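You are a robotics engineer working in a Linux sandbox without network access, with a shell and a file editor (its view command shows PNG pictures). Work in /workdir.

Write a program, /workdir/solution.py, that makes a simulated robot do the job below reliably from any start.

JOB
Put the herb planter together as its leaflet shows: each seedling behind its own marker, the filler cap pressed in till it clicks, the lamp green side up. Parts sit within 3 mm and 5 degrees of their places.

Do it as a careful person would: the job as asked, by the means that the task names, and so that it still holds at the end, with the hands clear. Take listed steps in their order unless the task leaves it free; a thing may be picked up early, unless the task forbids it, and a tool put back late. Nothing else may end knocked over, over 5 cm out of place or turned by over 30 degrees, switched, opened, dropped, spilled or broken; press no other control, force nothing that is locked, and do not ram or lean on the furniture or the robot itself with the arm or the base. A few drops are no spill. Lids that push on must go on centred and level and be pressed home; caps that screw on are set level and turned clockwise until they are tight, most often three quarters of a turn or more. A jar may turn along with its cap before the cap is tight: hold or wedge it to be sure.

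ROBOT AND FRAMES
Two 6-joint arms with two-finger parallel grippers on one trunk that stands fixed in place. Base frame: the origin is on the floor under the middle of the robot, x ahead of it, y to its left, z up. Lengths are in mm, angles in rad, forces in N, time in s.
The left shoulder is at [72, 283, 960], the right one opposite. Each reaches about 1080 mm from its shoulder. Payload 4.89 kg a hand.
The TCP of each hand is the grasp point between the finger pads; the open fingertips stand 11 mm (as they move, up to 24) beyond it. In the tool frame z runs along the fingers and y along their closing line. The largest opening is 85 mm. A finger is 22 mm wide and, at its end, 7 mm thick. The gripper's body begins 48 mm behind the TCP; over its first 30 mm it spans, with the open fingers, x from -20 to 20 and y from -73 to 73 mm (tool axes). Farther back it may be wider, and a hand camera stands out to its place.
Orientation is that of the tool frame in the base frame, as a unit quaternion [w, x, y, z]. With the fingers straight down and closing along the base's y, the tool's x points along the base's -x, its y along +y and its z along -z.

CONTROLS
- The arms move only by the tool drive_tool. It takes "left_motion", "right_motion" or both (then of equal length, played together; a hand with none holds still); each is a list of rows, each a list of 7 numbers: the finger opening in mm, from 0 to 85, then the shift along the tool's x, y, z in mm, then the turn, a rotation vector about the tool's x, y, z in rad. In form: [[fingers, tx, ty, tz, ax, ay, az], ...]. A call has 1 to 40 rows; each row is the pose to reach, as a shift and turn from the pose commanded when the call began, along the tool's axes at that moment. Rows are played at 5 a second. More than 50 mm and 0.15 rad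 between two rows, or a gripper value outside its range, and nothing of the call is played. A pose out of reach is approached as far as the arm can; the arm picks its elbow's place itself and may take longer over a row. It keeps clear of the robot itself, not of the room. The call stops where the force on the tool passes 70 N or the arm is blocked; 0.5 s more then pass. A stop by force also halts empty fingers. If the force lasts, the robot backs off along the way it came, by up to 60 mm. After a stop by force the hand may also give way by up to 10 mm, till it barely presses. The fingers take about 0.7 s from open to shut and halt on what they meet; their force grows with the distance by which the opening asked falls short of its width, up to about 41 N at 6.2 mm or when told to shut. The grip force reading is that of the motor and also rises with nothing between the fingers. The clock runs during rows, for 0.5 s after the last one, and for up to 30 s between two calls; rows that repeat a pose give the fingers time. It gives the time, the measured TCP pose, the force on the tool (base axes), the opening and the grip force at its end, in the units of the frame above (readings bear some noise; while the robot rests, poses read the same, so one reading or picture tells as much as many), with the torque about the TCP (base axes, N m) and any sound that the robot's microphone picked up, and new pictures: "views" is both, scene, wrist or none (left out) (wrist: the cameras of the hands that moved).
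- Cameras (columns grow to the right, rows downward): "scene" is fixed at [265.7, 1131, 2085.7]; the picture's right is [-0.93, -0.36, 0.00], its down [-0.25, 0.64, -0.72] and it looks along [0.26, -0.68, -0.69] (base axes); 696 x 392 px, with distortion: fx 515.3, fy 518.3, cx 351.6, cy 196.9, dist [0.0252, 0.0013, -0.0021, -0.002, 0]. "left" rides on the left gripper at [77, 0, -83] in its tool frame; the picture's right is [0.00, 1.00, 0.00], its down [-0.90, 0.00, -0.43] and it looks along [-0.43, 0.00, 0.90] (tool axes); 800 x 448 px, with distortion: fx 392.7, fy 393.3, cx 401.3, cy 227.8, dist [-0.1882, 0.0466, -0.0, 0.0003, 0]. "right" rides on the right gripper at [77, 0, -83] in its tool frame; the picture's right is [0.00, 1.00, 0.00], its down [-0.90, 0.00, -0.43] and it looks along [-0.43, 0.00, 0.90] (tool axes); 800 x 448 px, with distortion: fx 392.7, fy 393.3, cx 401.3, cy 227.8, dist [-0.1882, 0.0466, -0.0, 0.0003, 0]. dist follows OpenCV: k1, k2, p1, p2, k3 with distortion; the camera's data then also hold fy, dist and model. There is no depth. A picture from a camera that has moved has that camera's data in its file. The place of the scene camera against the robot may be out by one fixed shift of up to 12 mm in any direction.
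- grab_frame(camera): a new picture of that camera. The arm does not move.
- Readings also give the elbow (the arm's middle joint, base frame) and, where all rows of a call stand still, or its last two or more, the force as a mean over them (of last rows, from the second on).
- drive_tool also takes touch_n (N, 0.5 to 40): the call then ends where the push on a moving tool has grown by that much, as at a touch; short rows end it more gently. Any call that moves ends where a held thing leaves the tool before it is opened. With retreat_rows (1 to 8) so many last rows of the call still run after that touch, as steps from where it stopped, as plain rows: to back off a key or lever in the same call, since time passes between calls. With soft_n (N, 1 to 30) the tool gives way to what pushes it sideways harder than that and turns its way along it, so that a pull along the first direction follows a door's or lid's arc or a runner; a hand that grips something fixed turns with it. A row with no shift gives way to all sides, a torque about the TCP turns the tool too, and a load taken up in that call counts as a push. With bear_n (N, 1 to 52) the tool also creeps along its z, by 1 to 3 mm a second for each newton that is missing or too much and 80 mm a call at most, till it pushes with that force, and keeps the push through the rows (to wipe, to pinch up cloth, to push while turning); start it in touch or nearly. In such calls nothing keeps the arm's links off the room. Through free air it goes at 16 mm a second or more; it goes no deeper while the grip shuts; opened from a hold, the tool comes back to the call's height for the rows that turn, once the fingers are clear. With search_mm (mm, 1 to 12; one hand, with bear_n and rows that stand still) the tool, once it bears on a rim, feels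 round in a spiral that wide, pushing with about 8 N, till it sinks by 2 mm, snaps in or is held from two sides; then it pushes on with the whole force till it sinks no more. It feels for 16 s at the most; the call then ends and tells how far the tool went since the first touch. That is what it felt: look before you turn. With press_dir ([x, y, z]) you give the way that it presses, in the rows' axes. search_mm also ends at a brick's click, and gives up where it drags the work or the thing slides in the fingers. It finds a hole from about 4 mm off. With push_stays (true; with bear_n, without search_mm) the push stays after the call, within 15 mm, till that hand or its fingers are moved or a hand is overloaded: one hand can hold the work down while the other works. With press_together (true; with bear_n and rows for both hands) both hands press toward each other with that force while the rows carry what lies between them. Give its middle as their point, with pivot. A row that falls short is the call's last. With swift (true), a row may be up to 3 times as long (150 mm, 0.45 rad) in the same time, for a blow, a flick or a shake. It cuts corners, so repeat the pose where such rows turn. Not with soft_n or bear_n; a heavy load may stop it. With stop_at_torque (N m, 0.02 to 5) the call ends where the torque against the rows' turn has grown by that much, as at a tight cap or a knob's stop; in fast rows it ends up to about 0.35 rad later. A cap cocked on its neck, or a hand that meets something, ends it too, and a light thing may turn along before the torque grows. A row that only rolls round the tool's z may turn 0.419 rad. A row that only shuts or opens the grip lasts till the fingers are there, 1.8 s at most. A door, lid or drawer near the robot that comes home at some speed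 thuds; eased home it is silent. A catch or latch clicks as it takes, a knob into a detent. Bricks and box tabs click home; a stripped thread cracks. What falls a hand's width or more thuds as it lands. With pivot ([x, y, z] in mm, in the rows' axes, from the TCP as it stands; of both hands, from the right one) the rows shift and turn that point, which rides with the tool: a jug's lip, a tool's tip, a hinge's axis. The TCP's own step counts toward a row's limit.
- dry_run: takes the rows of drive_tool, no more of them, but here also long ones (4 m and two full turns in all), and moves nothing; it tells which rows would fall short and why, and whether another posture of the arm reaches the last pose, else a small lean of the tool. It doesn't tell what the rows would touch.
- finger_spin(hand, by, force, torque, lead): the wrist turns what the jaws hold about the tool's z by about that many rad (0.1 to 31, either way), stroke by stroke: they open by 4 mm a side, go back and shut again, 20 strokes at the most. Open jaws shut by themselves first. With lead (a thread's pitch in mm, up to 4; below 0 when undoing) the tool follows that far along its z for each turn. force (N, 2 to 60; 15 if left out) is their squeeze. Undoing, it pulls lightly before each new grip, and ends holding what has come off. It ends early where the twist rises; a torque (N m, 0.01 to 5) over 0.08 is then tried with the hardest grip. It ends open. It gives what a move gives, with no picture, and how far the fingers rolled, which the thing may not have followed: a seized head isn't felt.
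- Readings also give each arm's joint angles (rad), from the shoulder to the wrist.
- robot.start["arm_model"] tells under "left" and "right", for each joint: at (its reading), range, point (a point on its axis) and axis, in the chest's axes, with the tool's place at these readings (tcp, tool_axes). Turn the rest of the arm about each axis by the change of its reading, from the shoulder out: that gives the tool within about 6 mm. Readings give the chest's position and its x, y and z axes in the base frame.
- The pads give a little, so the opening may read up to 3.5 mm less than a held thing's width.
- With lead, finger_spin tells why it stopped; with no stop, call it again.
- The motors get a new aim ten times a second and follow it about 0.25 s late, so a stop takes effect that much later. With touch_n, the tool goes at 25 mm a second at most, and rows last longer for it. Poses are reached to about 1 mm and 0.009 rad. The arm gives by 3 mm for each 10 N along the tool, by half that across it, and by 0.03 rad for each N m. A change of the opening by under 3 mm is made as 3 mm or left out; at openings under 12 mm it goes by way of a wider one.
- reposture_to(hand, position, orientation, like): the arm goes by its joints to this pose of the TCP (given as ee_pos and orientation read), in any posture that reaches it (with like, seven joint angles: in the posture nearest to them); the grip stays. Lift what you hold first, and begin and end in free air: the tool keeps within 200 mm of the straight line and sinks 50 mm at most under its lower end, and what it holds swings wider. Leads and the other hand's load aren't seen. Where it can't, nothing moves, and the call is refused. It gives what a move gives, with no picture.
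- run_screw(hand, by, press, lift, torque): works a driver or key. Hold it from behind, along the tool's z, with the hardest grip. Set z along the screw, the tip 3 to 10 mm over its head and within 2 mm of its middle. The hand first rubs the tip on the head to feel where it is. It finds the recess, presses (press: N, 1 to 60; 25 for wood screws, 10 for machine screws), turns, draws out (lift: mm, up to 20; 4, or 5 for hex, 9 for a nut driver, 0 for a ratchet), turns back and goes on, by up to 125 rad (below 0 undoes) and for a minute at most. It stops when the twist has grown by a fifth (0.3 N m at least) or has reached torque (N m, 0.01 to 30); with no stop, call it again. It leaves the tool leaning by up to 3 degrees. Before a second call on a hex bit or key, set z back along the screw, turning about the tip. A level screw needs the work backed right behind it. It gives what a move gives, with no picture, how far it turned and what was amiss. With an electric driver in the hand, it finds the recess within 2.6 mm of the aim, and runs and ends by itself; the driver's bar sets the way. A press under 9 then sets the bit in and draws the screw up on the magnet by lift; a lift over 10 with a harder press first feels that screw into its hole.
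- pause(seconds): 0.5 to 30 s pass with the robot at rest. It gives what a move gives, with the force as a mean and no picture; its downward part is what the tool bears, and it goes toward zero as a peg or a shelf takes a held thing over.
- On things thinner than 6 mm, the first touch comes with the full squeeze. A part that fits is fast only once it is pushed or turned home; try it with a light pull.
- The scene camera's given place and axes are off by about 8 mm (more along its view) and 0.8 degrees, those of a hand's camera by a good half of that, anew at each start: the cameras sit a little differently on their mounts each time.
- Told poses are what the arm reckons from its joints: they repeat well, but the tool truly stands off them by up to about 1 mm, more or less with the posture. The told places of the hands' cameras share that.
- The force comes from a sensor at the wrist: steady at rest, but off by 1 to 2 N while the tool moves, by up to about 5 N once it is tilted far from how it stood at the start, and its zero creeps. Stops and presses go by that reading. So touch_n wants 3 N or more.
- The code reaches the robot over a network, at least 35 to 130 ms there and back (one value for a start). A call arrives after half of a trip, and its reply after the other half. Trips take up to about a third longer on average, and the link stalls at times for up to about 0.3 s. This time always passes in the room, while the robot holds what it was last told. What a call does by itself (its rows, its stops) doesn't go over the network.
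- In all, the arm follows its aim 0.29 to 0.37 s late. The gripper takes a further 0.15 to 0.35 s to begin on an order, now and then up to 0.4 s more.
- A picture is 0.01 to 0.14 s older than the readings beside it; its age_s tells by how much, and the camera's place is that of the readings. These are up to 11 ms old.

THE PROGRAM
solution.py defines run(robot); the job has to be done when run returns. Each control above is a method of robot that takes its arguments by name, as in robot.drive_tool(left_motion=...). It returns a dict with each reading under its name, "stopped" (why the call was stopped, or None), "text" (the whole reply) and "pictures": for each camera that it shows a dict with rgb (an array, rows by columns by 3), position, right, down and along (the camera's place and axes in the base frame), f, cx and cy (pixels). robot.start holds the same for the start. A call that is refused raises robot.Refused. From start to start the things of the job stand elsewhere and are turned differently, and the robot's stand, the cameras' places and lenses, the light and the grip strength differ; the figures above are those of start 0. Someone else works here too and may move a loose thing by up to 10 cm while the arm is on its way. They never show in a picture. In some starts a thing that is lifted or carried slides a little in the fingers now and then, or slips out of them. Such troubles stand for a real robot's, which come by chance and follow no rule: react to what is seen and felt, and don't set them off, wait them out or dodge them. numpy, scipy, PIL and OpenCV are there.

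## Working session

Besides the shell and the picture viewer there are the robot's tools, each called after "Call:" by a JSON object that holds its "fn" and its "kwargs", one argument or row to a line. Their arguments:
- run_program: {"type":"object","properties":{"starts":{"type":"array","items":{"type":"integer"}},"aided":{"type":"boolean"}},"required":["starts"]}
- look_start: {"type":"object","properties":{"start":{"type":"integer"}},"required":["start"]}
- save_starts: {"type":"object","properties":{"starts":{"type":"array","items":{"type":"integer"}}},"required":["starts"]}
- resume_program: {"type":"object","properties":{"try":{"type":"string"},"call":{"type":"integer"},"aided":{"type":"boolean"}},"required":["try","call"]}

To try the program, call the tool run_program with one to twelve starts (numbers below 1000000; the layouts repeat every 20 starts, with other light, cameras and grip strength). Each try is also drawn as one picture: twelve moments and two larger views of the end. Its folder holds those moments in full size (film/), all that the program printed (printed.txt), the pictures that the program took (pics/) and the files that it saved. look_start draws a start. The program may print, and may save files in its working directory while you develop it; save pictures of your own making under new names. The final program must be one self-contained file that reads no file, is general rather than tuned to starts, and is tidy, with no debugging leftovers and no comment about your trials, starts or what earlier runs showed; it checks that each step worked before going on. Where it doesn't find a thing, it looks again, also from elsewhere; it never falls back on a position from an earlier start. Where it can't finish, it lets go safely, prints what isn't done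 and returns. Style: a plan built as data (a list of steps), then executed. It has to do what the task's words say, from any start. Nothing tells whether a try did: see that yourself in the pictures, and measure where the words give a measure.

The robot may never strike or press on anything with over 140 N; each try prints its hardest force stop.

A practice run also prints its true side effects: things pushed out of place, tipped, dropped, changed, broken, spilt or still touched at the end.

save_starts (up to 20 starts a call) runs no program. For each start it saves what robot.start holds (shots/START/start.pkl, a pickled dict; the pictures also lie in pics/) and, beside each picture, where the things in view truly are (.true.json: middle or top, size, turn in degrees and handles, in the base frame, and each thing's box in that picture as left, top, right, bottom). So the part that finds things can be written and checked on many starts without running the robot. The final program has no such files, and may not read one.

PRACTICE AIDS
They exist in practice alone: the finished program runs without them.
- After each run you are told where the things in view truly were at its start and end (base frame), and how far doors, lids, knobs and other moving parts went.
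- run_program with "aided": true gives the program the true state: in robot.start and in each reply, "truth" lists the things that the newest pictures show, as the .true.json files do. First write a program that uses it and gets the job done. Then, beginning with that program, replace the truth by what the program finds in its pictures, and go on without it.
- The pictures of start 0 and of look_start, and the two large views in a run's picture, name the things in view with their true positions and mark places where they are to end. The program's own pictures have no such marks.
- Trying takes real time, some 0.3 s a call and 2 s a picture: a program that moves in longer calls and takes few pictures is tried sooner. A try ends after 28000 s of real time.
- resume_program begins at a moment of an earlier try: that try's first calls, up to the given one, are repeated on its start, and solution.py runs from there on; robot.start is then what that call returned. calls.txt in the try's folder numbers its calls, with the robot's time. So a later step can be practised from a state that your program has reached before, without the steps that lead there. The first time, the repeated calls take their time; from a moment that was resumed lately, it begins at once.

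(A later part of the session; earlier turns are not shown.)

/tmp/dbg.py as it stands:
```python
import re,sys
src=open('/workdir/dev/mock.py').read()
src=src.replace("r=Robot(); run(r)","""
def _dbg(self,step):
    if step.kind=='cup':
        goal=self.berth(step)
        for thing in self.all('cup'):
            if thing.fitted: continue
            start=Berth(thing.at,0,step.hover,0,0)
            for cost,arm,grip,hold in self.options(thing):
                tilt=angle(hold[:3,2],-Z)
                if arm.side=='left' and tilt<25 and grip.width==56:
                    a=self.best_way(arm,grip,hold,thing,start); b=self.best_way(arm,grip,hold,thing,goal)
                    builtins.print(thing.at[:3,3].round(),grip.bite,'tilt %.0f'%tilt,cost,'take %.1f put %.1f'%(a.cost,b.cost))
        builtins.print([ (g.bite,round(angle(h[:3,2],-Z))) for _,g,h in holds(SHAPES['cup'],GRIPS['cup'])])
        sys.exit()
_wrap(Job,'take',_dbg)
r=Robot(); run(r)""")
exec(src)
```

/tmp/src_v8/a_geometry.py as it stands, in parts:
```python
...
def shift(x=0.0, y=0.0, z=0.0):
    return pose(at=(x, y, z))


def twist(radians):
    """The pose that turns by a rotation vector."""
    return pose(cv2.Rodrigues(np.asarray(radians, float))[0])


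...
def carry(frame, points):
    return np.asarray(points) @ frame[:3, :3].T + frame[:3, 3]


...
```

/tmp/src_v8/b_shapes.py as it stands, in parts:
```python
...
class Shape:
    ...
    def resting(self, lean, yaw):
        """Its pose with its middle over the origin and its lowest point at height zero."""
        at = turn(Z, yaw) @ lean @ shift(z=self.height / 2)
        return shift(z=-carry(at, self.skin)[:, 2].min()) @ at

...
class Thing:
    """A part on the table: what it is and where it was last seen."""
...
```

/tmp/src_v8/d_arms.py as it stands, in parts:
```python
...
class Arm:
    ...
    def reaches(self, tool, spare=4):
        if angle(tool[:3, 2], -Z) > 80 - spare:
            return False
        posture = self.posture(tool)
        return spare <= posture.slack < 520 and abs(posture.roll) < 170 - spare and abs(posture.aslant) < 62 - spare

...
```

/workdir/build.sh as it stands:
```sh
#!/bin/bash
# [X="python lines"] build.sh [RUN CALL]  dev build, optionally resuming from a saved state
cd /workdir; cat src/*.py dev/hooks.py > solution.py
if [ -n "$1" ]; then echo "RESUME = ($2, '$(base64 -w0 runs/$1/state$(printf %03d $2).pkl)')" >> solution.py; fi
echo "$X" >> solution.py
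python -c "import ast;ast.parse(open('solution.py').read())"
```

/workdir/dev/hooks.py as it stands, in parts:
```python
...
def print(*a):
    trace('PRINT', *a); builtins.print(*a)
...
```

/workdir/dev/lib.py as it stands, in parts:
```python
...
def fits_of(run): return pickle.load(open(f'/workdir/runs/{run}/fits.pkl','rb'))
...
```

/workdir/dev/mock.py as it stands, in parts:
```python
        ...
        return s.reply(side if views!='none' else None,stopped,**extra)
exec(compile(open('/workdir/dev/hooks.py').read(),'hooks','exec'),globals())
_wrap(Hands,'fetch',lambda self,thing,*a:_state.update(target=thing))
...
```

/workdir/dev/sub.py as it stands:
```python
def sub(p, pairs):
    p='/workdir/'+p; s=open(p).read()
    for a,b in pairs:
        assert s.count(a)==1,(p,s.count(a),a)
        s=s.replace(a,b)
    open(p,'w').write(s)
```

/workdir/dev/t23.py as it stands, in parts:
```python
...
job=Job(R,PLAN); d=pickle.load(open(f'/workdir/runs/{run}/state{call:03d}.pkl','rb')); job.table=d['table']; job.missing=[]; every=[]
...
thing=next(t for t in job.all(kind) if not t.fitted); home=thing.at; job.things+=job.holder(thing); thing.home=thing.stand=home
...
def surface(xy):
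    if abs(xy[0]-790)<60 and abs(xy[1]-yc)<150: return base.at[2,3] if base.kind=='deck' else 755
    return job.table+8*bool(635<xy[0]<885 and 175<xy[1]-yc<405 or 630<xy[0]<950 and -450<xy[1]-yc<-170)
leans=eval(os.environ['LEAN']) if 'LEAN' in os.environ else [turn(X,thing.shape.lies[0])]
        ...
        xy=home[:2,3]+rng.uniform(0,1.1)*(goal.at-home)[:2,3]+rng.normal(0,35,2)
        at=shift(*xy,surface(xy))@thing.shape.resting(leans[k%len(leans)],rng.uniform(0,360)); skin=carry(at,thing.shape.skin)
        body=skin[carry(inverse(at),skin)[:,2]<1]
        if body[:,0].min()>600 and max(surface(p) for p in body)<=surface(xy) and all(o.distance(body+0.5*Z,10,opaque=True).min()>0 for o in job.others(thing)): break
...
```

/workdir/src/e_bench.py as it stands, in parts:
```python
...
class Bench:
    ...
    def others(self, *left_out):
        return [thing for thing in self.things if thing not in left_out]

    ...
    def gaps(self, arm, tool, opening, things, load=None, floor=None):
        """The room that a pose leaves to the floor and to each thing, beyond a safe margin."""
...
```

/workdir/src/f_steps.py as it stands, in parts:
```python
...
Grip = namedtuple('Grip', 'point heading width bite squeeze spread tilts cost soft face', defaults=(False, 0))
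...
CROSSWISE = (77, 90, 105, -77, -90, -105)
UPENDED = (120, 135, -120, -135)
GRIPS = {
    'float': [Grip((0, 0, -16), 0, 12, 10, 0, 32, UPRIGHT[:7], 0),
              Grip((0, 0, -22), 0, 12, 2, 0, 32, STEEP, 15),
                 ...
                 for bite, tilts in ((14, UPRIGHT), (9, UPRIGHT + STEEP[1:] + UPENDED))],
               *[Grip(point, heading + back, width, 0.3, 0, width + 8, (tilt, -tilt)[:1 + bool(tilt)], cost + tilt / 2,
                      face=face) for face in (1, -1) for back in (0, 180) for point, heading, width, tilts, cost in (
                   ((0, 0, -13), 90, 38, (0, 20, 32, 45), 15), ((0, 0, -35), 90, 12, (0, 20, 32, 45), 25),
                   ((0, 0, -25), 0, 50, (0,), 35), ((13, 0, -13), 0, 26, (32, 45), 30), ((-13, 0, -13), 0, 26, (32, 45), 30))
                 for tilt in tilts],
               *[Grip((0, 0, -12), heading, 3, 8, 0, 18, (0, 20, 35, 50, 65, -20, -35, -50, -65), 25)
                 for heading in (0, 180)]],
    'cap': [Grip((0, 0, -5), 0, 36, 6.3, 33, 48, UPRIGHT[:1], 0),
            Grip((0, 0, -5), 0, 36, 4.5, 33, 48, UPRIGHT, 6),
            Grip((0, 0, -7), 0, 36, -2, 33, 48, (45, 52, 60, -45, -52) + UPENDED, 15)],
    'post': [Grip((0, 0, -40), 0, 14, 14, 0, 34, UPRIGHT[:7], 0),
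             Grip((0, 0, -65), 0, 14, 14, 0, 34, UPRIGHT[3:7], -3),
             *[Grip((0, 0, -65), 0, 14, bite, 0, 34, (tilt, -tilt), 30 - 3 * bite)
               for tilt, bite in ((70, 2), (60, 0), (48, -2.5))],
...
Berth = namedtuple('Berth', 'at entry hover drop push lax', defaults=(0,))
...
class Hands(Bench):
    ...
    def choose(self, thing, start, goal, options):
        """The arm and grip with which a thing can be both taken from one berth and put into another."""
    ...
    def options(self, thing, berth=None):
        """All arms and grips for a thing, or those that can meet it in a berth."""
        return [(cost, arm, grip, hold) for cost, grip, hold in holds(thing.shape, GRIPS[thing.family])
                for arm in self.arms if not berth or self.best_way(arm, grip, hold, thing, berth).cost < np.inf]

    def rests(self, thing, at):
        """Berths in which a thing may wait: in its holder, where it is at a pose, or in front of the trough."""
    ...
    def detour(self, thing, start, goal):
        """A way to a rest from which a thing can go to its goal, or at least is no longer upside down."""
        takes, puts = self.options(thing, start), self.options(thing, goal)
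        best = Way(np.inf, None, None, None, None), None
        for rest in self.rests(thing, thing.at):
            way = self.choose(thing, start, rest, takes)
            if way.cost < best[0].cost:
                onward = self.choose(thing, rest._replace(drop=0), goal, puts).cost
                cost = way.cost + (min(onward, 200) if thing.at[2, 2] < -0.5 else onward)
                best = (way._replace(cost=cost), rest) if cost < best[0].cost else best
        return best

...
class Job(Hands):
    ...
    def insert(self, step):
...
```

```bash
cd /workdir; PYTHONPATH=dev python3 - <<'E'
from sub import sub
sub('src/f_steps.py',[
("""               *[Grip(point, heading + back, width, 0.3, 0, width + 8, (tilt, -tilt)[:1 + bool(tilt)], cost + tilt / 2,
                      face=face) for face in (1, -1) for back in (0, 180) for point, heading, width, tilts, cost in (
                   ((0, 0, -13), 90, 38, (0, 20, 32, 45), 15), ((0, 0, -35), 90, 12, (0, 20, 32, 45), 25),
                   ((0, 0, -25), 0, 50, (0,), 35), ((13, 0, -13), 0, 26, (32, 45), 30), ((-13, 0, -13), 0, 26, (32, 45), 30))
                 for tilt in tilts],
               *[Grip((0, 0, -12), heading, 3, 8, 0, 18, (0, 20, 35, 50, 65, -20, -35, -50, -65), 25)
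                 for heading in (0, 180)]],
""","""               *[Grip((0, 0, -12), heading, 3, 8, 0, 18, (0, 20, 35, 50, 65, -20, -35, -50, -65), 25)
                 for heading in (0, 180)],
               *[Grip(point, heading + back, width, 0.3, 0, width + 8, (tilt,), cost + abs(tilt) / 2, face=face)
                 for point, heading, width, tilts, cost in (
                     ((0, 0, -13), 90, 38, ASLANT, 15), ((0, 0, -38), 90, 12, ASLANT, 25), ((0, 0, -25), 0, 50, (0,), 35),
                     ((13, 0, -13), 0, 26, ASLANT[3:], 30), ((-13, 0, -13), 0, 26, ASLANT[3:], 30))
                 for tilt in tilts for face in (1, -1) for back in (0, 180)]],
"""),
("""UPENDED = (120, 135, -120, -135)
""","""UPENDED = (120, 135, -120, -135)
ASLANT = (0, 20, -20, 32, -32, 45, -45)
"""),
])
sub('dev/t23.py',[("""        at=shift(*xy,surface(xy))@thing.shape.resting(leans[k%len(leans)],rng.uniform(0,360)); skin=carry(at,thing.shape.skin)
""","""        tilt=twist(np.r_[rng.normal(0,0.25,2),0]*('TILT' in os.environ))
        at=shift(*xy,surface(xy))@thing.shape.resting(tilt@leans[k%len(leans)],rng.uniform(0,360))
        if 'AT' in os.environ: at=eval(os.environ['AT']); break
        skin=carry(at,thing.shape.skin)
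""")])
E
cat > /tmp/at.py <<'E'
import sys; sys.path.insert(0,'/workdir/dev')
from lib import *
print(repr(fits_of('044_start307')[47]['at'].round(4).tolist()).replace(' ',''))
E
A=$(sed -i 's/print(repr/np.set_printoptions(precision=4); print(repr/' /tmp/at.py; python /tmp/at.py); AT="np.array($A)" python dev/t23.py 043_start307 182 'sage marker' 1
(OMP_NUM_THREADS=1 python dev/t23.py 043_start312 181 'sage marker' 16 0 > /tmp/a.txt 2>&1 &  TILT=1 OMP_NUM_THREADS=1 python dev/t23.py 043_start312 219 'mint marker' 16 1 > /tmp/b.txt 2>&1; wait); cat /tmp/a.txt /tmp/b.txt
```

```text
0 [733. 176. 763.] [ 0.35 -0.87 -0.34] NONE None 10 s
0 [739.  45. 837.] [-0.26  0.97  0.  ] left 121 ((0, 0, -13), 270, 38, 0.3) tilt 45 lean 45 None 1 s
1 [711. 234. 760.] [0.9  0.44 0.  ] left 164 ((0, 0, -38), 90, 12, 0.3) tilt 90 lean 0 via [641. -50. 752.] 0.0 12 s
2 [729. 346. 760.] [ 0.36 -0.93  0.  ] left 166 ((0, 0, -25), 0, 50, 0.3) tilt 90 lean 0 via [653. -71. 752.] 0.0 9 s
3 [808. 127. 837.] [-1.   0.1  0. ] left 173 ((0, 0, -25), 0, 50, 0.3) tilt 90 lean 0 via [653. -71. 752.] 0.0 9 s
4 [733. 341. 760.] [-0.17 -0.99  0.  ] left 152 ((0, 0, -13), 90, 38, 0.3) tilt 90 lean 0 via [644. -37. 752.] 0.0 10 s
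5 [740. 145. 837.] [-0.08  1.    0.  ] left 81 ((0, 0, -7), 90, 38, 14) tilt 38 lean 52 None 1 s
6 [712. 315. 760.] [0.73 0.68 0.  ] left 158 ((0, 0, -38), 90, 12, 0.3) tilt 90 lean 0 via [641. -50. 752.] 0.0 17 s
7 [639. 228. 760.] [-0.54 -0.84  0.  ] right 160 ((0, 0, -38), 90, 12, 0.3) tilt 90 lean 0 via [641. -50. 752.] 0.0 17 s
8 [705. 231. 760.] [ 0.53 -0.85  0.  ] left 164 ((0, 0, -38), 90, 12, 0.3) tilt 90 lean 0 via [641. -50. 752.] 0.0 11 s
9 [751.  51. 837.] [-0.75  0.67  0.  ] left 119 ((0, 0, -13), 270, 38, 0.3) tilt 45 lean 45 None 2 s
10 [840. 137. 837.] [-0.16 -0.99  0.  ] left 147 ((0, 0, -13), 90, 38, 0.3) tilt 90 lean 0 via [644. -37. 752.] 0.0 11 s
11 [751.  57. 837.] [-0.97  0.23  0.  ] left 115 ((0, 0, -13), 270, 38, 0.3) tilt 45 lean 45 None 1 s
12 [739.  90. 837.] [-0.46  0.89  0.  ] right 168 ((0, 0, -25), 180, 50, 0.3) tilt 90 lean 0 via [653. -28. 752.] 0.0 15 s
13 [689. 125. 752.] [-0.65  0.76  0.  ] right 118 ((0, 0, -13), 90, 38, 0.3) tilt 45 lean 45 None 2 s
14 [760.  37. 837.] [-0.99 -0.15  0.  ] right 115 ((0, 0, -13), 90, 38, 0.3) tilt 45 lean 45 None 1 s
15 [703. 249. 760.] [0.92 0.4  0.  ] left 124 ((0, 0, -13), 90, 38, 0.3) tilt 45 lean 45 None 1 s
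0 [813. 128. 846.] [0.41 0.86 0.32] left 76 ((0, 0, -7), 270, 38, 9) tilt 30 lean 43 None 2 s
1 [801. 264. 766.] [-0.11 -0.99  0.07] left 170 ((0, 0, -25), 0, 50, 0.3) tilt 90 lean 19 via [654. -72. 752.] 0.0 14 s
2 [ 681. -104.  755.] [-0.18 -0.98  0.11] left 186 ((-13, 0, -13), 0, 26, 0.3) tilt 90 lean 29 via [654. -72. 752.] 0.0 20 s
3 [805. 284. 762.] [-0.8  -0.6  -0.04] left 120 ((0, 0, -13), 90, 38, 0.3) tilt 45 lean 47 None 1 s
4 [835. 321. 766.] [-0.94 -0.33 -0.08] left 168 ((0, 0, -25), 0, 50, 0.3) tilt 90 lean 13 via [654. -72. 752.] 0.0 8 s
5 [806. 240. 766.] [0.96 0.16 0.24] left 182 ((13, 0, -13), 180, 26, 0.3) tilt 90 lean 21 via [654. -29. 752.] 0.0 7 s
6 [817. 285. 770.] [0.09 0.91 0.4 ] left 72 ((0, 0, -7), 90, 38, 9) tilt 38 lean 29 None 1 s
7 [754. -49. 843.] [ 0.95 -0.24 -0.19] right 165 ((0, 0, -38), 90, 12, 0.3) tilt 90 lean 11 via [641. -51. 752.] 0.0 24 s
8 [813. 311. 769.] [0.38 0.86 0.35] left 79 ((0, 0, -7), 270, 38, 9) tilt 52 lean 18 None 1 s
9 [732. -93. 842.] [-0.5  -0.87  0.04] right 111 ((0, 0, -13), 90, 38, 0.3) tilt 45 lean 44 None 2 s
10 [ 776. -120.  844.] [0.63 0.74 0.26] right 149 ((0, 0, -13), 90, 38, 0.3) tilt 90 lean 20 via [644. -63. 752.] 0.0 12 s
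11 [766. 256. 773.] [-0.81  0.3   0.51] left 74 ((0, 0, -7), 90, 38, 9) tilt 38 lean 21 None 1 s
12 [743.  -5. 838.] [-0.02  1.    0.02] right 208 ((13, 0, -13), 180, 26, 0.3) tilt 90 lean 47 via [654. -29. 752.] 0.0 7 s
13 [826. 266. 772.] [-0.75 -0.63  0.21] left 180 ((-13, 0, -13), 0, 26, 0.3) tilt 90 lean 16 via [654. -72. 752.] 0.0 10 s
14 [749.  75. 847.] [ 0.16 -0.91  0.38] left 171 ((0, 0, -38), 90, 12, 0.3) tilt 90 lean 22 via [641. -51. 752.] 0.0 17 s
15 [813. 139. 857.] [-0.45  0.79 -0.42] left 161 ((0, 0, -38), 90, 12, 0.3) tilt 90 lean 39 via [641. -51. 752.] 0.0 16 s
```

```bash
cd /workdir; sed -i 's/((0, 0, -13), 90, 38, ASLANT, 15)/((0, 0, -7), 90, 38, ASLANT, 15)/' src/f_steps.py; A=$(python /tmp/at.py); cat dev/t23.py > /tmp/dbg.py; cat >> /tmp/dbg.py <<'E'
things=job.others(thing); out=[]
for cost,arm,grip,hold in job.options(thing):
    tool=thing.at@hold
    if not arm.reaches(tool): continue
    g=np.min([job.gaps(arm,tool@shift(z=-b),grip.spread,things,floor=min(758,thing.skin[:,2].min())) for b in (0,15,35,70)],axis=0)
    names=['floor']+[t.kind for t in things]
    out.append((g.min(),arm.side,grip[:3],grip.tilts[:1],grip.face,tool[:3,2],[(names[k],round(float(g[k]),1)) for k in np.argsort(g)[:3] if g[k]<0]))
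for o in sorted(out,key=lambda o:-o[0])[:14]: print(*o)
E
cp /tmp/dbg.py dev/dbg.py; AT="np.array($A)" python dev/dbg.py 043_start307 182 'sage marker' 1
```

```text
0 [733. 176. 763.] [ 0.35 -0.87 -0.34] NONE None 9 s
-1.6402965622718 left ((0, 0, -7), 90, 38) (45,) 1 [ 0.23 -0.36 -0.9 ] [('trough', -1.6)]
-1.6402965622718 left ((0, 0, -7), 270, 38) (-45,) 1 [ 0.23 -0.36 -0.9 ] [('trough', -1.6)]
-2.63643812896089 left ((0, 0, -38), 90, 12) (45,) 1 [ 0.23 -0.36 -0.9 ] [('holder', -2.6)]
-2.63643812896089 left ((0, 0, -38), 270, 12) (-45,) 1 [ 0.23 -0.36 -0.9 ] [('holder', -2.6)]
-2.644309977219109 left ((0, 0, -38), 90, 12) (32,) 1 [ 0.17 -0.16 -0.97] [('holder', -2.6)]
-2.644309977219109 left ((0, 0, -38), 270, 12) (-32,) 1 [ 0.17 -0.16 -0.97] [('holder', -2.6)]
-2.6467055772728827 right ((0, 0, -38), 90, 12) (20,) 1 [ 0.1   0.04 -0.99] [('holder', -2.6)]
-2.6467055772728827 left ((0, 0, -38), 90, 12) (20,) 1 [ 0.1   0.04 -0.99] [('holder', -2.6)]
-2.6467055772728827 right ((0, 0, -38), 270, 12) (-20,) 1 [ 0.1   0.04 -0.99] [('holder', -2.6)]
-2.6467055772728827 left ((0, 0, -38), 270, 12) (-20,) 1 [ 0.1   0.04 -0.99] [('holder', -2.6)]
-3.4531642669533085 right ((13, 0, -13), 0, 26) (-45,) 1 [ 0.65  0.49 -0.58] [('trough', -3.5), ('floor', -2.5)]
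-3.4531642669533085 left ((13, 0, -13), 0, 26) (-45,) 1 [ 0.65  0.49 -0.58] [('trough', -3.5), ('floor', -2.5)]
-4.886147582461263 right ((13, 0, -13), 180, 26) (32,) 1 [ 0.48  0.48 -0.73] [('trough', -4.9), ('floor', -2.4)]
-4.886147582461263 left ((13, 0, -13), 180, 26) (32,) 1 [ 0.48  0.48 -0.73] [('trough', -4.9), ('floor', -2.4)]
```

```bash
cd /workdir; A=$(python /tmp/at.py); cat dev/t23.py > dev/dbg.py; cat >> dev/dbg.py <<'E'
start=Berth(thing.at,0,38,0,0,3)
takes=job.options(thing,start); print(len(takes))
things=job.others(thing);names=['floor']+[t.kind for t in things]
for cost,arm,grip,hold in job.options(thing):
    tool=thing.at@hold
    if grip.face==1 and grip.tilts==(45,) and grip.heading==90 and arm.side=='left':
        for stop,op in [(tool@shift(z=-b),grip.spread) for b in (0,15,35,70)]+[(shift(z=h)@tool,grip.width) for h in (19,38)]:
            g=job.gaps(arm,stop,op,things,floor=min(758,thing.skin[:,2].min())); print(grip[:3],arm.reaches(stop,1),[(names[k],round(float(g[k]),1)) for k in np.argsort(g)[:3]])
E
AT="np.array($A)" python dev/dbg.py 043_start307 182 'sage marker' 1
```

```text
0 [733. 176. 763.] [ 0.35 -0.87 -0.34] NONE None 9 s
4
((0, 0, -7), 90, 38) True [('trough', -1.6), ('floor', 2.4), ('deck', 6.9)]
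((0, 0, -7), 90, 38) True [('trough', 3.8), ('holder', 12.1), ('deck', 15.3)]
((0, 0, -7), 90, 38) True [('trough', 11.2), ('deck', 19.5), ('holder', 20.5)]
((0, 0, -7), 90, 38) True [('deck', 23.1), ('trough', 23.1), ('float', 36.9)]
((0, 0, -7), 90, 38) True [('trough', -2.6), ('deck', 7.6), ('float', 13.9)]
((0, 0, -7), 90, 38) True [('trough', -2.7), ('deck', 4.1), ('float', 20.2)]
((0, 0, -38), 90, 12) True [('holder', -2.6), ('floor', 13.4), ('trough', 15.2)]
((0, 0, -38), 90, 12) True [('holder', 10.1), ('holder', 19.2), ('trough', 21.7)]
((0, 0, -38), 90, 12) True [('deck', 24.4), ('trough', 24.4), ('holder', 25.2)]
((0, 0, -38), 90, 12) True [('deck', 37.2), ('trough', 37.2), ('holder', 56.8)]
((0, 0, -38), 90, 12) True [('trough', 15.4), ('holder', 15.5), ('deck', 20.1)]
((0, 0, -38), 90, 12) True [('trough', 15.5), ('deck', 20.7), ('holder', 32.0)]
```

```bash
cd /workdir; A=$(python /tmp/at.py); cat dev/t23.py > dev/dbg.py; cat >> dev/dbg.py <<'E'
start=Berth(thing.at,0,38,0,0,3)
takes=job.options(thing,start); puts=job.options(thing,goal); print([(o[1].side,o[2][:3],o[2].tilts,o[2].face) for o in puts if o[2].face])
for rest in job.rests(thing,thing.at):
    print(rest.at[:3,3],rest.at[:3,2],job.choose(thing,start,rest,takes).cost,job.choose(thing,rest._replace(drop=0),goal,puts).cost)
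E
AT="np.array($A)" python dev/dbg.py 043_start307 182 'sage marker' 1
```

```text
0 [733. 176. 763.] [ 0.35 -0.87 -0.34] NONE None 8 s
[('right', ((0, 0, -7), 270, 38), (20,), 1), ('right', ((0, 0, -7), 90, 38), (20,), -1), ('right', ((0, 0, -7), 90, 38), (-20,), 1), ('left', ((0, 0, -7), 90, 38), (-20,), 1), ('right', ((0, 0, -7), 270, 38), (-20,), -1), ('left', ((0, 0, -7), 270, 38), (-20,), -1), ('right', ((0, 0, -7), 270, 38), (32,), 1), ('right', ((0, 0, -7), 90, 38), (32,), -1), ('right', ((0, 0, -7), 90, 38), (-32,), 1), ('left', ((0, 0, -7), 90, 38), (-32,), 1), ('right', ((0, 0, -7), 270, 38), (-32,), -1), ('left', ((0, 0, -7), 270, 38), (-32,), -1), ('right', ((0, 0, -7), 270, 38), (45,), 1), ('right', ((0, 0, -7), 90, 38), (45,), -1), ('right', ((0, 0, -7), 90, 38), (-45,), 1), ('left', ((0, 0, -7), 90, 38), (-45,), 1), ('right', ((0, 0, -7), 270, 38), (-45,), -1), ('left', ((0, 0, -7), 270, 38), (-45,), -1)]
[676.09 410.53 810.04] [ 0. -0.  1.] inf 6.697432924152479
[665.89  25.3  751.72] [ 0. -1.  0.] inf inf
[678.39  28.64 751.72] [ 0.5  -0.87  0.  ] 113.88587064112654 inf
[687.54  37.8  751.72] [ 0.87 -0.5   0.  ] 113.34951509235476 inf
[690.89  50.3  751.72] [ 1. -0.  0.] 113.538458209542 inf
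[687.54  62.8  751.72] [0.87 0.5  0.  ] 114.13731871125114 inf
[678.39  71.95 751.72] [0.5  0.87 0.  ] 114.93465395875738 inf
[665.89  75.3  751.72] [0. 1. 0.] inf inf
[653.39  71.95 751.72] [-0.5   0.87  0.  ] inf 108.80818510748401
[644.24  62.8  751.72] [-0.87  0.5   0.  ] inf 108.15971555047206
[640.89  50.3  751.72] [-1.  0.  0.] inf 107.55776380030733
[644.24  37.8  751.72] [-0.87 -0.5   0.  ] inf 107.07630940516526
[653.39  28.64 751.72] [-0.5  -0.87  0.  ] inf 107.6249849323908
```

```bash
cd /workdir; PYTHONPATH=dev python3 - <<'E'
from sub import sub
sub('src/f_steps.py',[
('''"""A way to a rest from which a thing can go to its goal, or at least is no longer upside down."""''',
 '''"""A way to a rest from which a thing can go to its goal, or else to one at which it
        at least lies in the open or is no longer upside down."""'''),
("""                cost = way.cost + (min(onward, 200) if thing.at[2, 2] < -0.5 else onward)
""","""                gain = thing.at[2, 2] < -0.5 or np.linalg.norm(Thing(thing.kind, rest.at).middle - thing.middle) > 45
                cost = way.cost + (min(onward, 200) if gain else onward)
"""),
])
E
A=$(python /tmp/at.py); AT="np.array($A)" python dev/t23.py 043_start307 182 'sage marker' 1
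(OMP_NUM_THREADS=1 python dev/t23.py 043_start312 181 'sage marker' 12 0 > /tmp/a.txt 2>&1 &  LEAN='[turn(Y,55),turn(Y,90),turn(Y,180)]' OMP_NUM_THREADS=1 python dev/t23.py 043_start312 201 'dill marker' 12 1 > /tmp/b.txt 2>&1; wait); cat /tmp/a.txt /tmp/b.txt
```

```text
0 [733. 176. 763.] [ 0.35 -0.87 -0.34] left 313 ((0, 0, -7), 90, 38, 0.3) tilt 135 lean 26 via [688.  38. 752.] 0.0 9 s
0 [739.  45. 837.] [-0.26  0.97  0.  ] left 116 ((0, 0, -7), 270, 38, 0.3) tilt 45 lean 45 None 1 s
1 [711. 234. 760.] [0.9  0.44 0.  ] left 156 ((0, 0, -38), 90, 12, 0.3) tilt 90 lean 0 via [641. -50. 752.] 0.0 14 s
2 [729. 346. 760.] [ 0.36 -0.93  0.  ] left 158 ((0, 0, -25), 0, 50, 0.3) tilt 90 lean 0 via [653. -71. 752.] 0.0 11 s
3 [808. 127. 837.] [-1.   0.1  0. ] left 164 ((0, 0, -25), 0, 50, 0.3) tilt 90 lean 0 via [653. -71. 752.] 0.0 10 s
4 [733. 341. 760.] [-0.17 -0.99  0.  ] right 115 ((0, 0, -7), 270, 38, 0.3) tilt 58 lean 32 None 1 s
5 [740. 145. 837.] [-0.08  1.    0.  ] left 81 ((0, 0, -7), 90, 38, 14) tilt 38 lean 52 None 1 s
6 [712. 315. 760.] [0.73 0.68 0.  ] left 116 ((0, 0, -7), 90, 38, 0.3) tilt 70 lean 20 None 1 s
7 [639. 228. 760.] [-0.54 -0.84  0.  ] right 152 ((0, 0, -38), 90, 12, 0.3) tilt 90 lean 0 via [641. -50. 752.] 0.0 18 s
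8 [705. 231. 760.] [ 0.53 -0.85  0.  ] left 156 ((0, 0, -38), 90, 12, 0.3) tilt 90 lean 0 via [641. -50. 752.] 0.0 12 s
9 [751.  51. 837.] [-0.75  0.67  0.  ] left 113 ((0, 0, -7), 270, 38, 0.3) tilt 58 lean 32 None 2 s
10 [840. 137. 837.] [-0.16 -0.99  0.  ] left 140 ((0, 0, -7), 90, 38, 0.3) tilt 90 lean 0 via [644. -37. 752.] 0.0 12 s
11 [751.  57. 837.] [-0.97  0.23  0.  ] left 110 ((0, 0, -7), 270, 38, 0.3) tilt 58 lean 32 None 1 s
0 [685. -27. 767.] [ 0.8  -0.15  0.57] left 70 ((0, 0, -12), 180, 3, 8) tilt 65 lean 10 via [751. 310. 811.] 1.0 13 s
1 [826. 117. 855.] [ 0.87 -0.5   0.  ] NONE None 6 s
2 [782. 247. 783.] [-0.  0. -1.] left 323 ((0, 0, -38), 90, 12, 0.3) tilt 135 lean 45 via [688. -63. 752.] 0.0 5 s
3 [760. 302. 775.] [-0.81  0.09  0.57] left 53 ((0, 0, -12), 180, 3, 8) tilt 35 lean 20 via [751. 310. 811.] 1.0 8 s
4 [748.  17. 855.] [0.24 0.97 0.  ] right 200 ((-13, 0, -13), 0, 26, 0.3) tilt 90 lean 45 via [654. -72. 752.] 0.0 7 s
5 [747. 320. 783.] [-0.  0. -1.] left 273 ((0, 0, -38), 270, 12, 0.3) tilt 122 lean 58 via [688. -63. 752.] 0.0 7 s
6 [708. 337. 775.] [-0.73 -0.38  0.57] left 242 ((13, 0, -13), 180, 26, 0.3) tilt 90 lean 55 via [654. -28. 752.] 0.0 7 s
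7 [737. -15. 855.] [ 0.87 -0.49  0.  ] right 228 ((-13, 0, -13), 0, 26, 0.3) tilt 90 lean 58 via [654. -28. 752.] 0.0 9 s
8 [752.  47. 861.] [ 0.  0. -1.] left 279 ((0, 0, -38), 90, 12, 0.3) tilt 110 lean 70 via [679. -28. 752.] 0.0 11 s
9 [769. 145. 852.] [0.49 0.66 0.57] left 27 ((0, 0, -7), 90, 38, 14) tilt 0 lean 55 None 0 s
10 [710. 274. 777.] [-0.35 -0.94  0.  ] left 67 ((0, 0, -12), 0, 3, 8) tilt 50 lean 40 via [751. 310. 811.] 1.0 9 s
11 [729. 162. 775.] [ 0. -0. -1.] left 274 ((0, 0, -38), 270, 12, 0.3) tilt 122 lean 58 via [688. -63. 752.] 0.0 6 s
```

```bash
cd /workdir; X="DROPS={'dill marker':'any','mint marker':'any','cap into':'any'}; STOP='left post'; LIMIT=700" ./build.sh 043_start307 182; (for i in $(seq 12); do sleep 20; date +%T; top -b -n 2 -d 2 | awk '/^top/{n++} n==2' | sed -n '3,4p;8,11p'; done > /tmp/top.txt 2>&1 &) ; for r in 043_start300 043_start312; do ls -la --time-style=full-iso runs/$r/view*.pkl | awk '{print $7,$9}' | sed -n '1p;$p'; tail -1 runs/$r/trace.txt; done
```

```text
08:03:55.309732761 runs/043_start300/view000.pkl
09:05:49.902572373 runs/043_start300/view146.pkl
 185.5 1197 end
08:04:33.088429482 runs/043_start312/view000.pkl
08:55:57.398457991 runs/043_start312/view126.pkl
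 128.1  926 end
```

Call:
{"fn": "resume_program", "kwargs": {
  "try": "043_start307",
  "call": 182,
  "aided": true
}}

```text
start 307: the program ran to its end; ended at 939 s after 153 calls; force stops 0; side effects: none; picture: runs/045_start307/film.png
truly, at the start (base frame, mm): planter trough middle [790.0, 50.0, 787.0], turned -90.0 degrees; water-level float middle [820.0, -370.0, 811.0], turned -90.0 degrees; planter deck middle [790.0, -205.0, 772.0], turned 0.0 degrees; net cup middle [675.0, 330.0, 785.0], turned -90.0 degrees; sage seedling middle [675.0, 255.0, 814.0], turned -90.0 degrees; sage marker middle [675.0, 410.0, 785.0], turned -90.0 degrees; net cup middle [750.0, 330.0, 785.0], turned -90.0 degrees; dill seedling middle [750.0, 255.0, 812.0], turned -90.0 degrees; dill marker middle [750.0, 410.0, 785.0], turned -90.0 degrees; net cup middle [872.0, 502.0, 777.0], turned 64.0 degrees; mint seedling middle [825.0, 255.0, 810.0], turned -90.0 degrees; mint marker middle [825.0, 410.0, 785.0], turned -90.0 degrees; lamp post middle [665.0, -370.0, 857.0], turned -90.0 degrees; lamp post middle [735.0, -370.0, 857.0], turned -90.0 degrees; grow lamp middle [790.0, -317.0, 778.0], turned 0.0 degrees; filler cap middle [905.0, -367.0, 767.0], turned 0.0 degrees
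truly, at the end (base frame, mm): planter trough middle [790.0, 50.0, 787.0], turned -90.0 degrees; water-level float middle [758.0, 170.0, 809.0], turned -25.0 degrees; planter deck middle [789.0, 49.0, 827.0], turned -90.0 degrees; net cup middle [801.0, 49.0, 817.0], turned -180.0 degrees; sage seedling middle [801.0, 122.0, 850.0], turned -105.0 degrees; sage marker middle [750.0, 121.0, 836.0], turned -90.0 degrees; net cup middle [801.0, 121.0, 817.0], turned -180.0 degrees; dill seedling middle [800.0, 50.0, 848.0], turned -135.0 degrees; dill marker middle [750.0, 49.0, 836.0], turned -90.0 degrees; net cup middle [802.0, -22.0, 817.0], turned 32.0 degrees; mint seedling middle [800.0, -22.0, 846.0], turned -135.0 degrees; mint marker middle [749.0, -22.0, 836.0], turned 90.0 degrees; lamp post middle [665.0, -370.0, 857.0], turned -90.0 degrees; lamp post middle [735.0, -370.0, 857.0], turned -90.0 degrees; grow lamp middle [790.0, -317.0, 778.0], turned 0.0 degrees; filler cap middle [758.0, -72.0, 838.0], turned 96.0 degrees
dill marker: the left arm was stopped: the held thing left the tool (dev)
dill marker: the dill marker has left the left hand
mint marker: the left arm was stopped: the held thing left the tool (dev)
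mint marker: the mint marker has left the left hand
mint marker: the deck is not where it was
mint marker: the mint marker has slid in the fingers
filler cap into its hole: the right arm was stopped: the held thing left the tool (dev)
filler cap into its hole: the cap has left the right hand
dev stop
```

```bash
cd /workdir; head -30 /tmp/top.txt; grep -v -E "  call|view|  fit#" runs/045_start307/trace.txt | cut -c1-220; tail -1 runs/045_start307/trace.txt
```

```text
10:30:20
%Cpu(s):  0.0 us,  0.0 sy,  0.0 ni, 99.8 id,  0.0 wa,  0.0 hi,  0.0 si,  0.2 st 
MiB Mem :   3984.7 total,   3570.1 free,    351.5 used,    299.6 buff/cache     
    1 root      10 -10   67412  14980  10076 S   0.5   0.4   5:21.80 process_a+
    2 root      20   0       0      0      0 S   0.0   0.0   0:00.01 kthreadd
    3 root      20   0       0      0      0 S   0.0   0.0   0:00.00 pool_work+
    4 root       0 -20       0      0      0 I   0.0   0.0   0:00.00 kworker/R+
10:30:43
%Cpu(s):  0.2 us,  0.2 sy,  0.0 ni, 99.0 id,  0.0 wa,  0.0 hi,  0.0 si,  0.5 st 
MiB Mem :   3984.7 total,   3580.4 free,    349.8 used,    290.9 buff/cache     
  427 root      20   0   21976  15828   5104 S   0.5   0.4   7:53.31 python3.13
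    1 root      10 -10   67416  14984  10076 S   0.0   0.4   5:21.84 process_a+
    2 root      20   0       0      0      0 S   0.0   0.0   0:00.01 kthreadd
    3 root      20   0       0      0      0 S   0.0   0.0   0:00.00 pool_work+
10:31:05
%Cpu(s):  0.2 us,  0.2 sy,  0.0 ni, 99.5 id,  0.0 wa,  0.0 hi,  0.0 si,  0.0 st 
MiB Mem :   3984.7 total,   3578.6 free,    351.4 used,    291.1 buff/cache     
    1 root      10 -10   67416  14984  10076 S   0.0   0.4   5:21.88 process_a+
    2 root      20   0       0      0      0 S   0.0   0.0   0:00.01 kthreadd
    3 root      20   0       0      0      0 S   0.0   0.0   0:00.00 pool_work+
    4 root       0 -20       0      0      0 I   0.0   0.0   0:00.00 kworker/R+
10:31:27
%Cpu(s):  0.0 us,  0.5 sy,  0.0 ni, 99.5 id,  0.0 wa,  0.0 hi,  0.0 si,  0.0 st 
MiB Mem :   3984.7 total,   3495.6 free,    392.6 used,    332.8 buff/cache     
  427 root      20   0   21976  15828   5104 S   0.5   0.4   7:53.52 python3.13
22538 root      20   0       0      0      0 I   0.5   0.0   0:20.57 kdamond.0
    1 root      10 -10   67428  14992  10076 S   0.0   0.4   5:21.94 process_a+
    2 root      20   0       0      0      0 S   0.0   0.0   0:00.01 kthreadd
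10:31:49
%Cpu(s):  0.2 us,  0.2 sy,  0.0 ni, 99.5 id,  0.0 wa,  0.0 hi,  0.0 si,  0.0 st 
   0.0    0 STATE 182 sage marker
   0.2    0 FETCH sage marker [676.09 410.53 810.04] left cost 5.7 ((0, 0, -7), 90, 38, 14) tilt 0 slack 306 roll -13
   0.8  552 DROPS {'dill marker': 'any', 'mint marker': 'any', 'cap into': 'any'}
   1.4  572 LOWERED sage marker left -0.0 early 0.0 side [-0.38 -0.53] tool [ 0.01 -0.   -1.  ] roll 13
   1.5  575 STATE 201 dill marker
   1.6  575 FETCH dill marker [751.02 410.43 810.09] left cost 3.6 ((0, 0, -7), 90, 38, 14) tilt 0 slack 229 roll -10
   2.3  589 DROPPED at [751.4, 377.2, 943.9]
   2.3  592 PRINT dill marker: the left arm was stopped: the held thing left the tool (dev)
   2.8  593 PRINT dill marker: the dill marker has left the left hand
   2.8  597 HUNT dill marker [751.01 377.09 942.15]
   3.5  614 LOSE dill marker [751.01 377.09 942.15]
   3.8  614 HUNTED dill marker [751.2  410.16 809.88] [0.01 0.   1.  ] []
   3.8  614   TRUTH dill marker [750.0, 410.0, 785.0] tilt 0 yaw -90.0 mine [750.85 410.1  784.88] 1
   3.8  614 STATE 216 dill marker
   3.9  614 FETCH dill marker [751.2  410.16 809.88] left cost 4.6 ((0, 0, -7), 90, 38, 14) tilt 0 slack 228 roll -11
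   5.2  654 LOWERED dill marker left 0.1 early 0.0 side [-1.48 -1.59] tool [ 0.01  0.01 -1.  ] roll 18
   5.4  658 STATE 236 mint marker
   5.5  658 FETCH mint marker [825.73 410.42 810.15] left cost 4.0 ((0, 0, -7), 90, 38, 14) tilt 0 slack 156 roll -9
   6.2  672 DROPPED at [809.0, 308.6, 985.2]
   6.2  675 PRINT mint marker: the left arm was stopped: the held thing left the tool (dev)
   6.6  677 PRINT mint marker: the mint marker has left the left hand
   6.7  681 HUNT mint marker [808.7  309.   982.76]
   7.3  698 LOSE mint marker [808.7  309.   982.76]
   9.5  698   searched mint marker 2 1
  10.2  698 HUNTED mint marker [774.85 326.23 766.63] [0.45 0.89 0.11] []
  10.2  698   TRUTH mint marker [763.0, 304.0, 763.0] tilt 83 yaw 154.0 mine [763.57 304.08 764.  ] 84
  10.2  698 STATE 250 mint marker
  11.0  698 FETCH mint marker [774.85 326.23 766.63] left cost 70.1 ((0, 0, -7), 90, 38, 0.3) tilt 70 slack 139 roll 60
  12.0  732 PRINT mint marker: the deck is not where it was
  12.4  733 HUNT deck [790.4   49.65 834.49]
  12.5  742   OFF call 264 left aim [ 500.  500. 1100.] off [ 0.4  2.1 -2.3] [-0.34  0.   -0.23]
  12.7  748   OFF call 265 right aim [ 722.32  116.9  1002.4 ] off [-2.12  0.7  -1.2 ] [-0.18  0.16  0.14]
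  14.4  760 HUNTED deck [790.09  48.95 835.47] [-0. -0.  1.] []
  14.4  760   TRUTH deck [790.0, 49.0, 827.0] tilt 0 yaw -90.0 mine [790.09  48.96 827.47] 0
  14.4  760 STATE 267 mint marker
  14.7  776   OFF call 269 left aim [728.06 -23.58 903.47] off [-0.86 -1.12  1.43] [-0.06 -0.34 -0.1 ]
  15.1  777   SLIDE mint marker [3.2  0.77 2.28] [-0.03  2.44 -0.13]
  15.1  777 PRINT mint marker: the mint marker has slid in the fingers
  15.6  779 STATE 272 mint marker
  17.2  801 LOWERED mint marker left -0.5 early 0.0 side [0.18 0.42] tool [ 0.95  0.02 -0.3 ] roll 11
  17.3  804 HUNT mint marker [747.4  -21.98 861.75]
  19.4  828 HUNTED mint marker [748.94 -22.83 862.42] [0.02 0.   1.  ] []
  19.4  828   TRUTH mint marker [749.0, -22.0, 836.0] tilt 0 yaw 90.0 mine [748.49 -22.94 837.42] 1
  19.4  828 STATE 291 filler cap into its hole
  20.0  828 FETCH cap [ 905.14 -367.15  777.39] right cost 8.0 ((0, 0, -5), 0, 36, 6.3) tilt 0 slack 78 roll -69
  20.8  852 DROPPED at [862.9, -283.2, 901.9]
  20.8  857 PRINT filler cap into its hole: the right arm was stopped: the held thing left the tool (dev)
  21.3  859 PRINT filler cap into its hole: the cap has left the right hand
  21.3  862 HUNT cap [ 862.99 -283.11  889.62]
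  22.1  878 LOSE cap [ 862.99 -283.11  889.62]
  23.4  878   searched cap 2 0
  25.8  878   searched cap 3 3
  25.8  878 HUNTED cap [ 873.41 -311.77  805.99] [-0.01 -0.    1.  ] []
  25.8  878   TRUTH cap [873.0, -311.0, 795.0] tilt 0 yaw 34.0 mine [ 873.53 -311.76  796.49] 1
  25.8  878 STATE 307 filler cap into its hole
  26.2  878 FETCH cap [ 873.41 -311.77  805.99] right cost 6.7 ((0, 0, -5), 0, 36, 6.3) tilt 0 slack 104 roll -4
  27.6  916   OFF call 324 right aim [758.29 -72.15 859.7 ] off [-0.19 -0.05  2.4 ] [0.38 0.06 0.06]
  27.6  916 LOWERED cap left -1.2 early 0.0 side [0.08 0.01] tool [-0.   -0.01 -1.  ] roll 43
  27.8  920 STATE 326 filler cap pressed till it clicks
  28.7  937   OFF call 334 right aim [758.02 -72.64 941.  ] off [  0.38   0.24 -14.7 ] [0.08 0.24 0.  ]
  28.8  938 STATE 335 left post
  28.8  938 PRINT dev stop
  28.8  938 end
  28.8  938 end
```

```bash
cd /workdir; grep -E "view|CAL|STATE" runs/043_start312/trace.txt | head -24; SPOT=760,300 python dev/t22.py 045_start307 'mint marker' 23 $(grep -B12 "searched mint marker 2" runs/045_start307/trace.txt | grep " view " | tail -3 | awk '{print $4}' | xargs); python dev/t22.py 043_start312 cup 0123 0 1 2 3 4 5;  python dev/t22.py 043_start312 deck 0123 0 1 2 3 4 5
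```

```text
   0.0    0 STATE 0 find the parts
   0.1    8 view 0 right [ 609.8 -460.4 1005. ] call 3
   0.2   10 view 1 right [ 609.3 -239.9 1004.4] call 4
   0.3   13 view 2 right [ 609.8  -20.2 1004.7] call 5
   3.8   22 view 3 right [ 729.1  -60.6 1004.3] call 6
   3.8   30 view 4 right [ 800.3 -300.8 1003.6] call 7
   3.9   37 view 5 right [ 718.7 -538.  1004.1] call 8
   4.2   37 CAL right [ 790.71 -304.84  780.5 ] mount [-1.43  0.91 -7.06] [-0.2  -0.27  0.21]
   4.3   49 view 6 left [ 610.2  459.6 1005.3] call 11
   4.4   51 view 7 left [ 609.4  240.2 1005.5] call 12
   4.4   54 view 8 left [ 609.4   20.4 1005.4] call 13
   7.8   64 view 9 left [ 830.5  126.3 1003.1] call 14
   7.8   72 view 10 left [ 711.7    4.3 1000.4] call 15
   7.9   79 view 11 left [ 673.9 -186.4 1003. ] call 16
   8.2   79 CAL left [791.13 -50.14 825.48] mount [-2.56 -1.26  2.35] [ 0.41  0.29 -0.02]
  80.4   79 STATE 16 float into its tube
  80.8   90 view 12 right [ 821.  -469.7  933. ] call 18
  80.9   98 view 13 right [ 820.5 -469.7  862.7] call 21
  81.1  102 view 14 right [ 820.4 -469.7  912.6] call 23
  81.4  109 view 15 right [759.6  69.9 923.2] call 24
  81.4  110 view 16 right [759.8  70.  909.2] call 25
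  81.7  127 view 17 right [758.7  70.4 930.4] call 33
  81.7  127 STATE 33 deck onto the trough
  81.9  130 view 18 right [802.2 -86.  970.4] call 34
effort 2 3.1 s rss 192 MB
    [763.57 304.08 764.  ] [0.45 0.89 0.11] [ 0.11 -0.17  0.98] e0.83 c0.99 n249
    [774.41 325.24 766.48] [-0.45 -0.88 -0.11] [ 0.12 -0.18  0.98] e0.56 c0.99 n248
effort 3 9.0 s rss 193 MB
    [763.52 304.03 764.05] [0.45 0.89 0.11] [ 0.11 -0.18  0.98] e0.85 c0.99 n249
    [763.56 304.08 764.01] [0.45 0.89 0.11] [ 0.11 -0.17  0.98] e0.85 c0.99 n249
    [774.42 325.24 766.52] [-0.45 -0.88 -0.11] [ 0.12 -0.18  0.98] e0.58 c0.99 n248
effort 0 1.6 s rss 233 MB
    [754.37 235.55 778.55] [-0.   -0.01  1.  ] [-0.    1.    0.01] e0.74 c0.93 n93
    [678.95 235.84 778.11] [-0. -0.  1.] [-0.  1.  0.] e0.70 c0.93 n94
    [770.   411.38 777.19] [-0. -0.  1.] [-0.  1.  0.] e0.71 c0.59 n74
effort 1 0.0 s rss 233 MB
effort 2 7.5 s rss 245 MB
    [675.67 230.49 783.48] [-0.01 -0.01  1.  ] [-0.    1.    0.01] e0.84 c0.93 n85
    [749.27 230.45 783.91] [-0.   -0.01  1.  ] [-0.    1.    0.01] e0.78 c0.87 n84
    [771.57 413.83 775.85] [ 0. -0.  1.] [0. 1. 0.] e0.75 c0.59 n74
    [762.32 400.81 783.43] [0.03 0.02 1.  ] [-0.    1.   -0.02] e0.63 c0.59 n69
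effort 3 34.5 s rss 248 MB
    [678.43 234.93 779.22] [-0.   -0.01  1.  ] [-0.    1.    0.01] e0.75 c0.98 n93
    [771.57 413.83 775.85] [ 0. -0.  1.] [0. 1. 0.] e0.75 c0.59 n74
    [672.54 226.06 787.9 ] [-0.01 -0.01  1.  ] [-0.    1.    0.01] e0.72 c0.93 n82
    [756.88 392.87 788.25] [0.01 0.04 1.  ] [-0.    1.   -0.04] e0.59 c0.64 n67
effort 0 7.6 s rss 246 MB
    [ 789.8  -301.39  766.85] [0.   0.01 1.  ] [-0.    1.   -0.01] e0.75 c0.70 n283
effort 1 24.0 s rss 246 MB
    [ 789.8  -301.39  766.85] [0.   0.01 1.  ] [-0.    1.   -0.01] e0.75 c0.70 n283
effort 2 48.6 s rss 247 MB
    [ 790.15 -301.81  765.75] [0.01 0.04 1.  ] [-0.01  1.   -0.04] e0.62 c0.97 n278
    [ 790.28 -301.79  765.82] [0.01 0.04 1.  ] [ 0.01 -1.    0.04] e0.62 c0.97 n268
effort 3 47.1 s rss 251 MB
    [ 789.94 -301.53  766.56] [0.   0.02 1.  ] [-0.    1.   -0.02] e0.73 c0.70 n267
```

```bash
cd /workdir; cp -r src /tmp/src_v9; X="PICK=[['float into','deck onto','cup for the mint','cup for the dill','cup for the sage','sage seedling','dill seedling','mint seedling'],['sage marker','dill marker','mint marker'],['cap into','lamp,','lamp,','right post']]; LIMIT=1500" ./build.sh; (for i in $(seq 280); do sleep 15; echo $(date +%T) $(free -m | awk '/Mem/{print $3,$7}'); done > /tmp/mem.txt 2>&1 &)
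```

```text
(no output)
```

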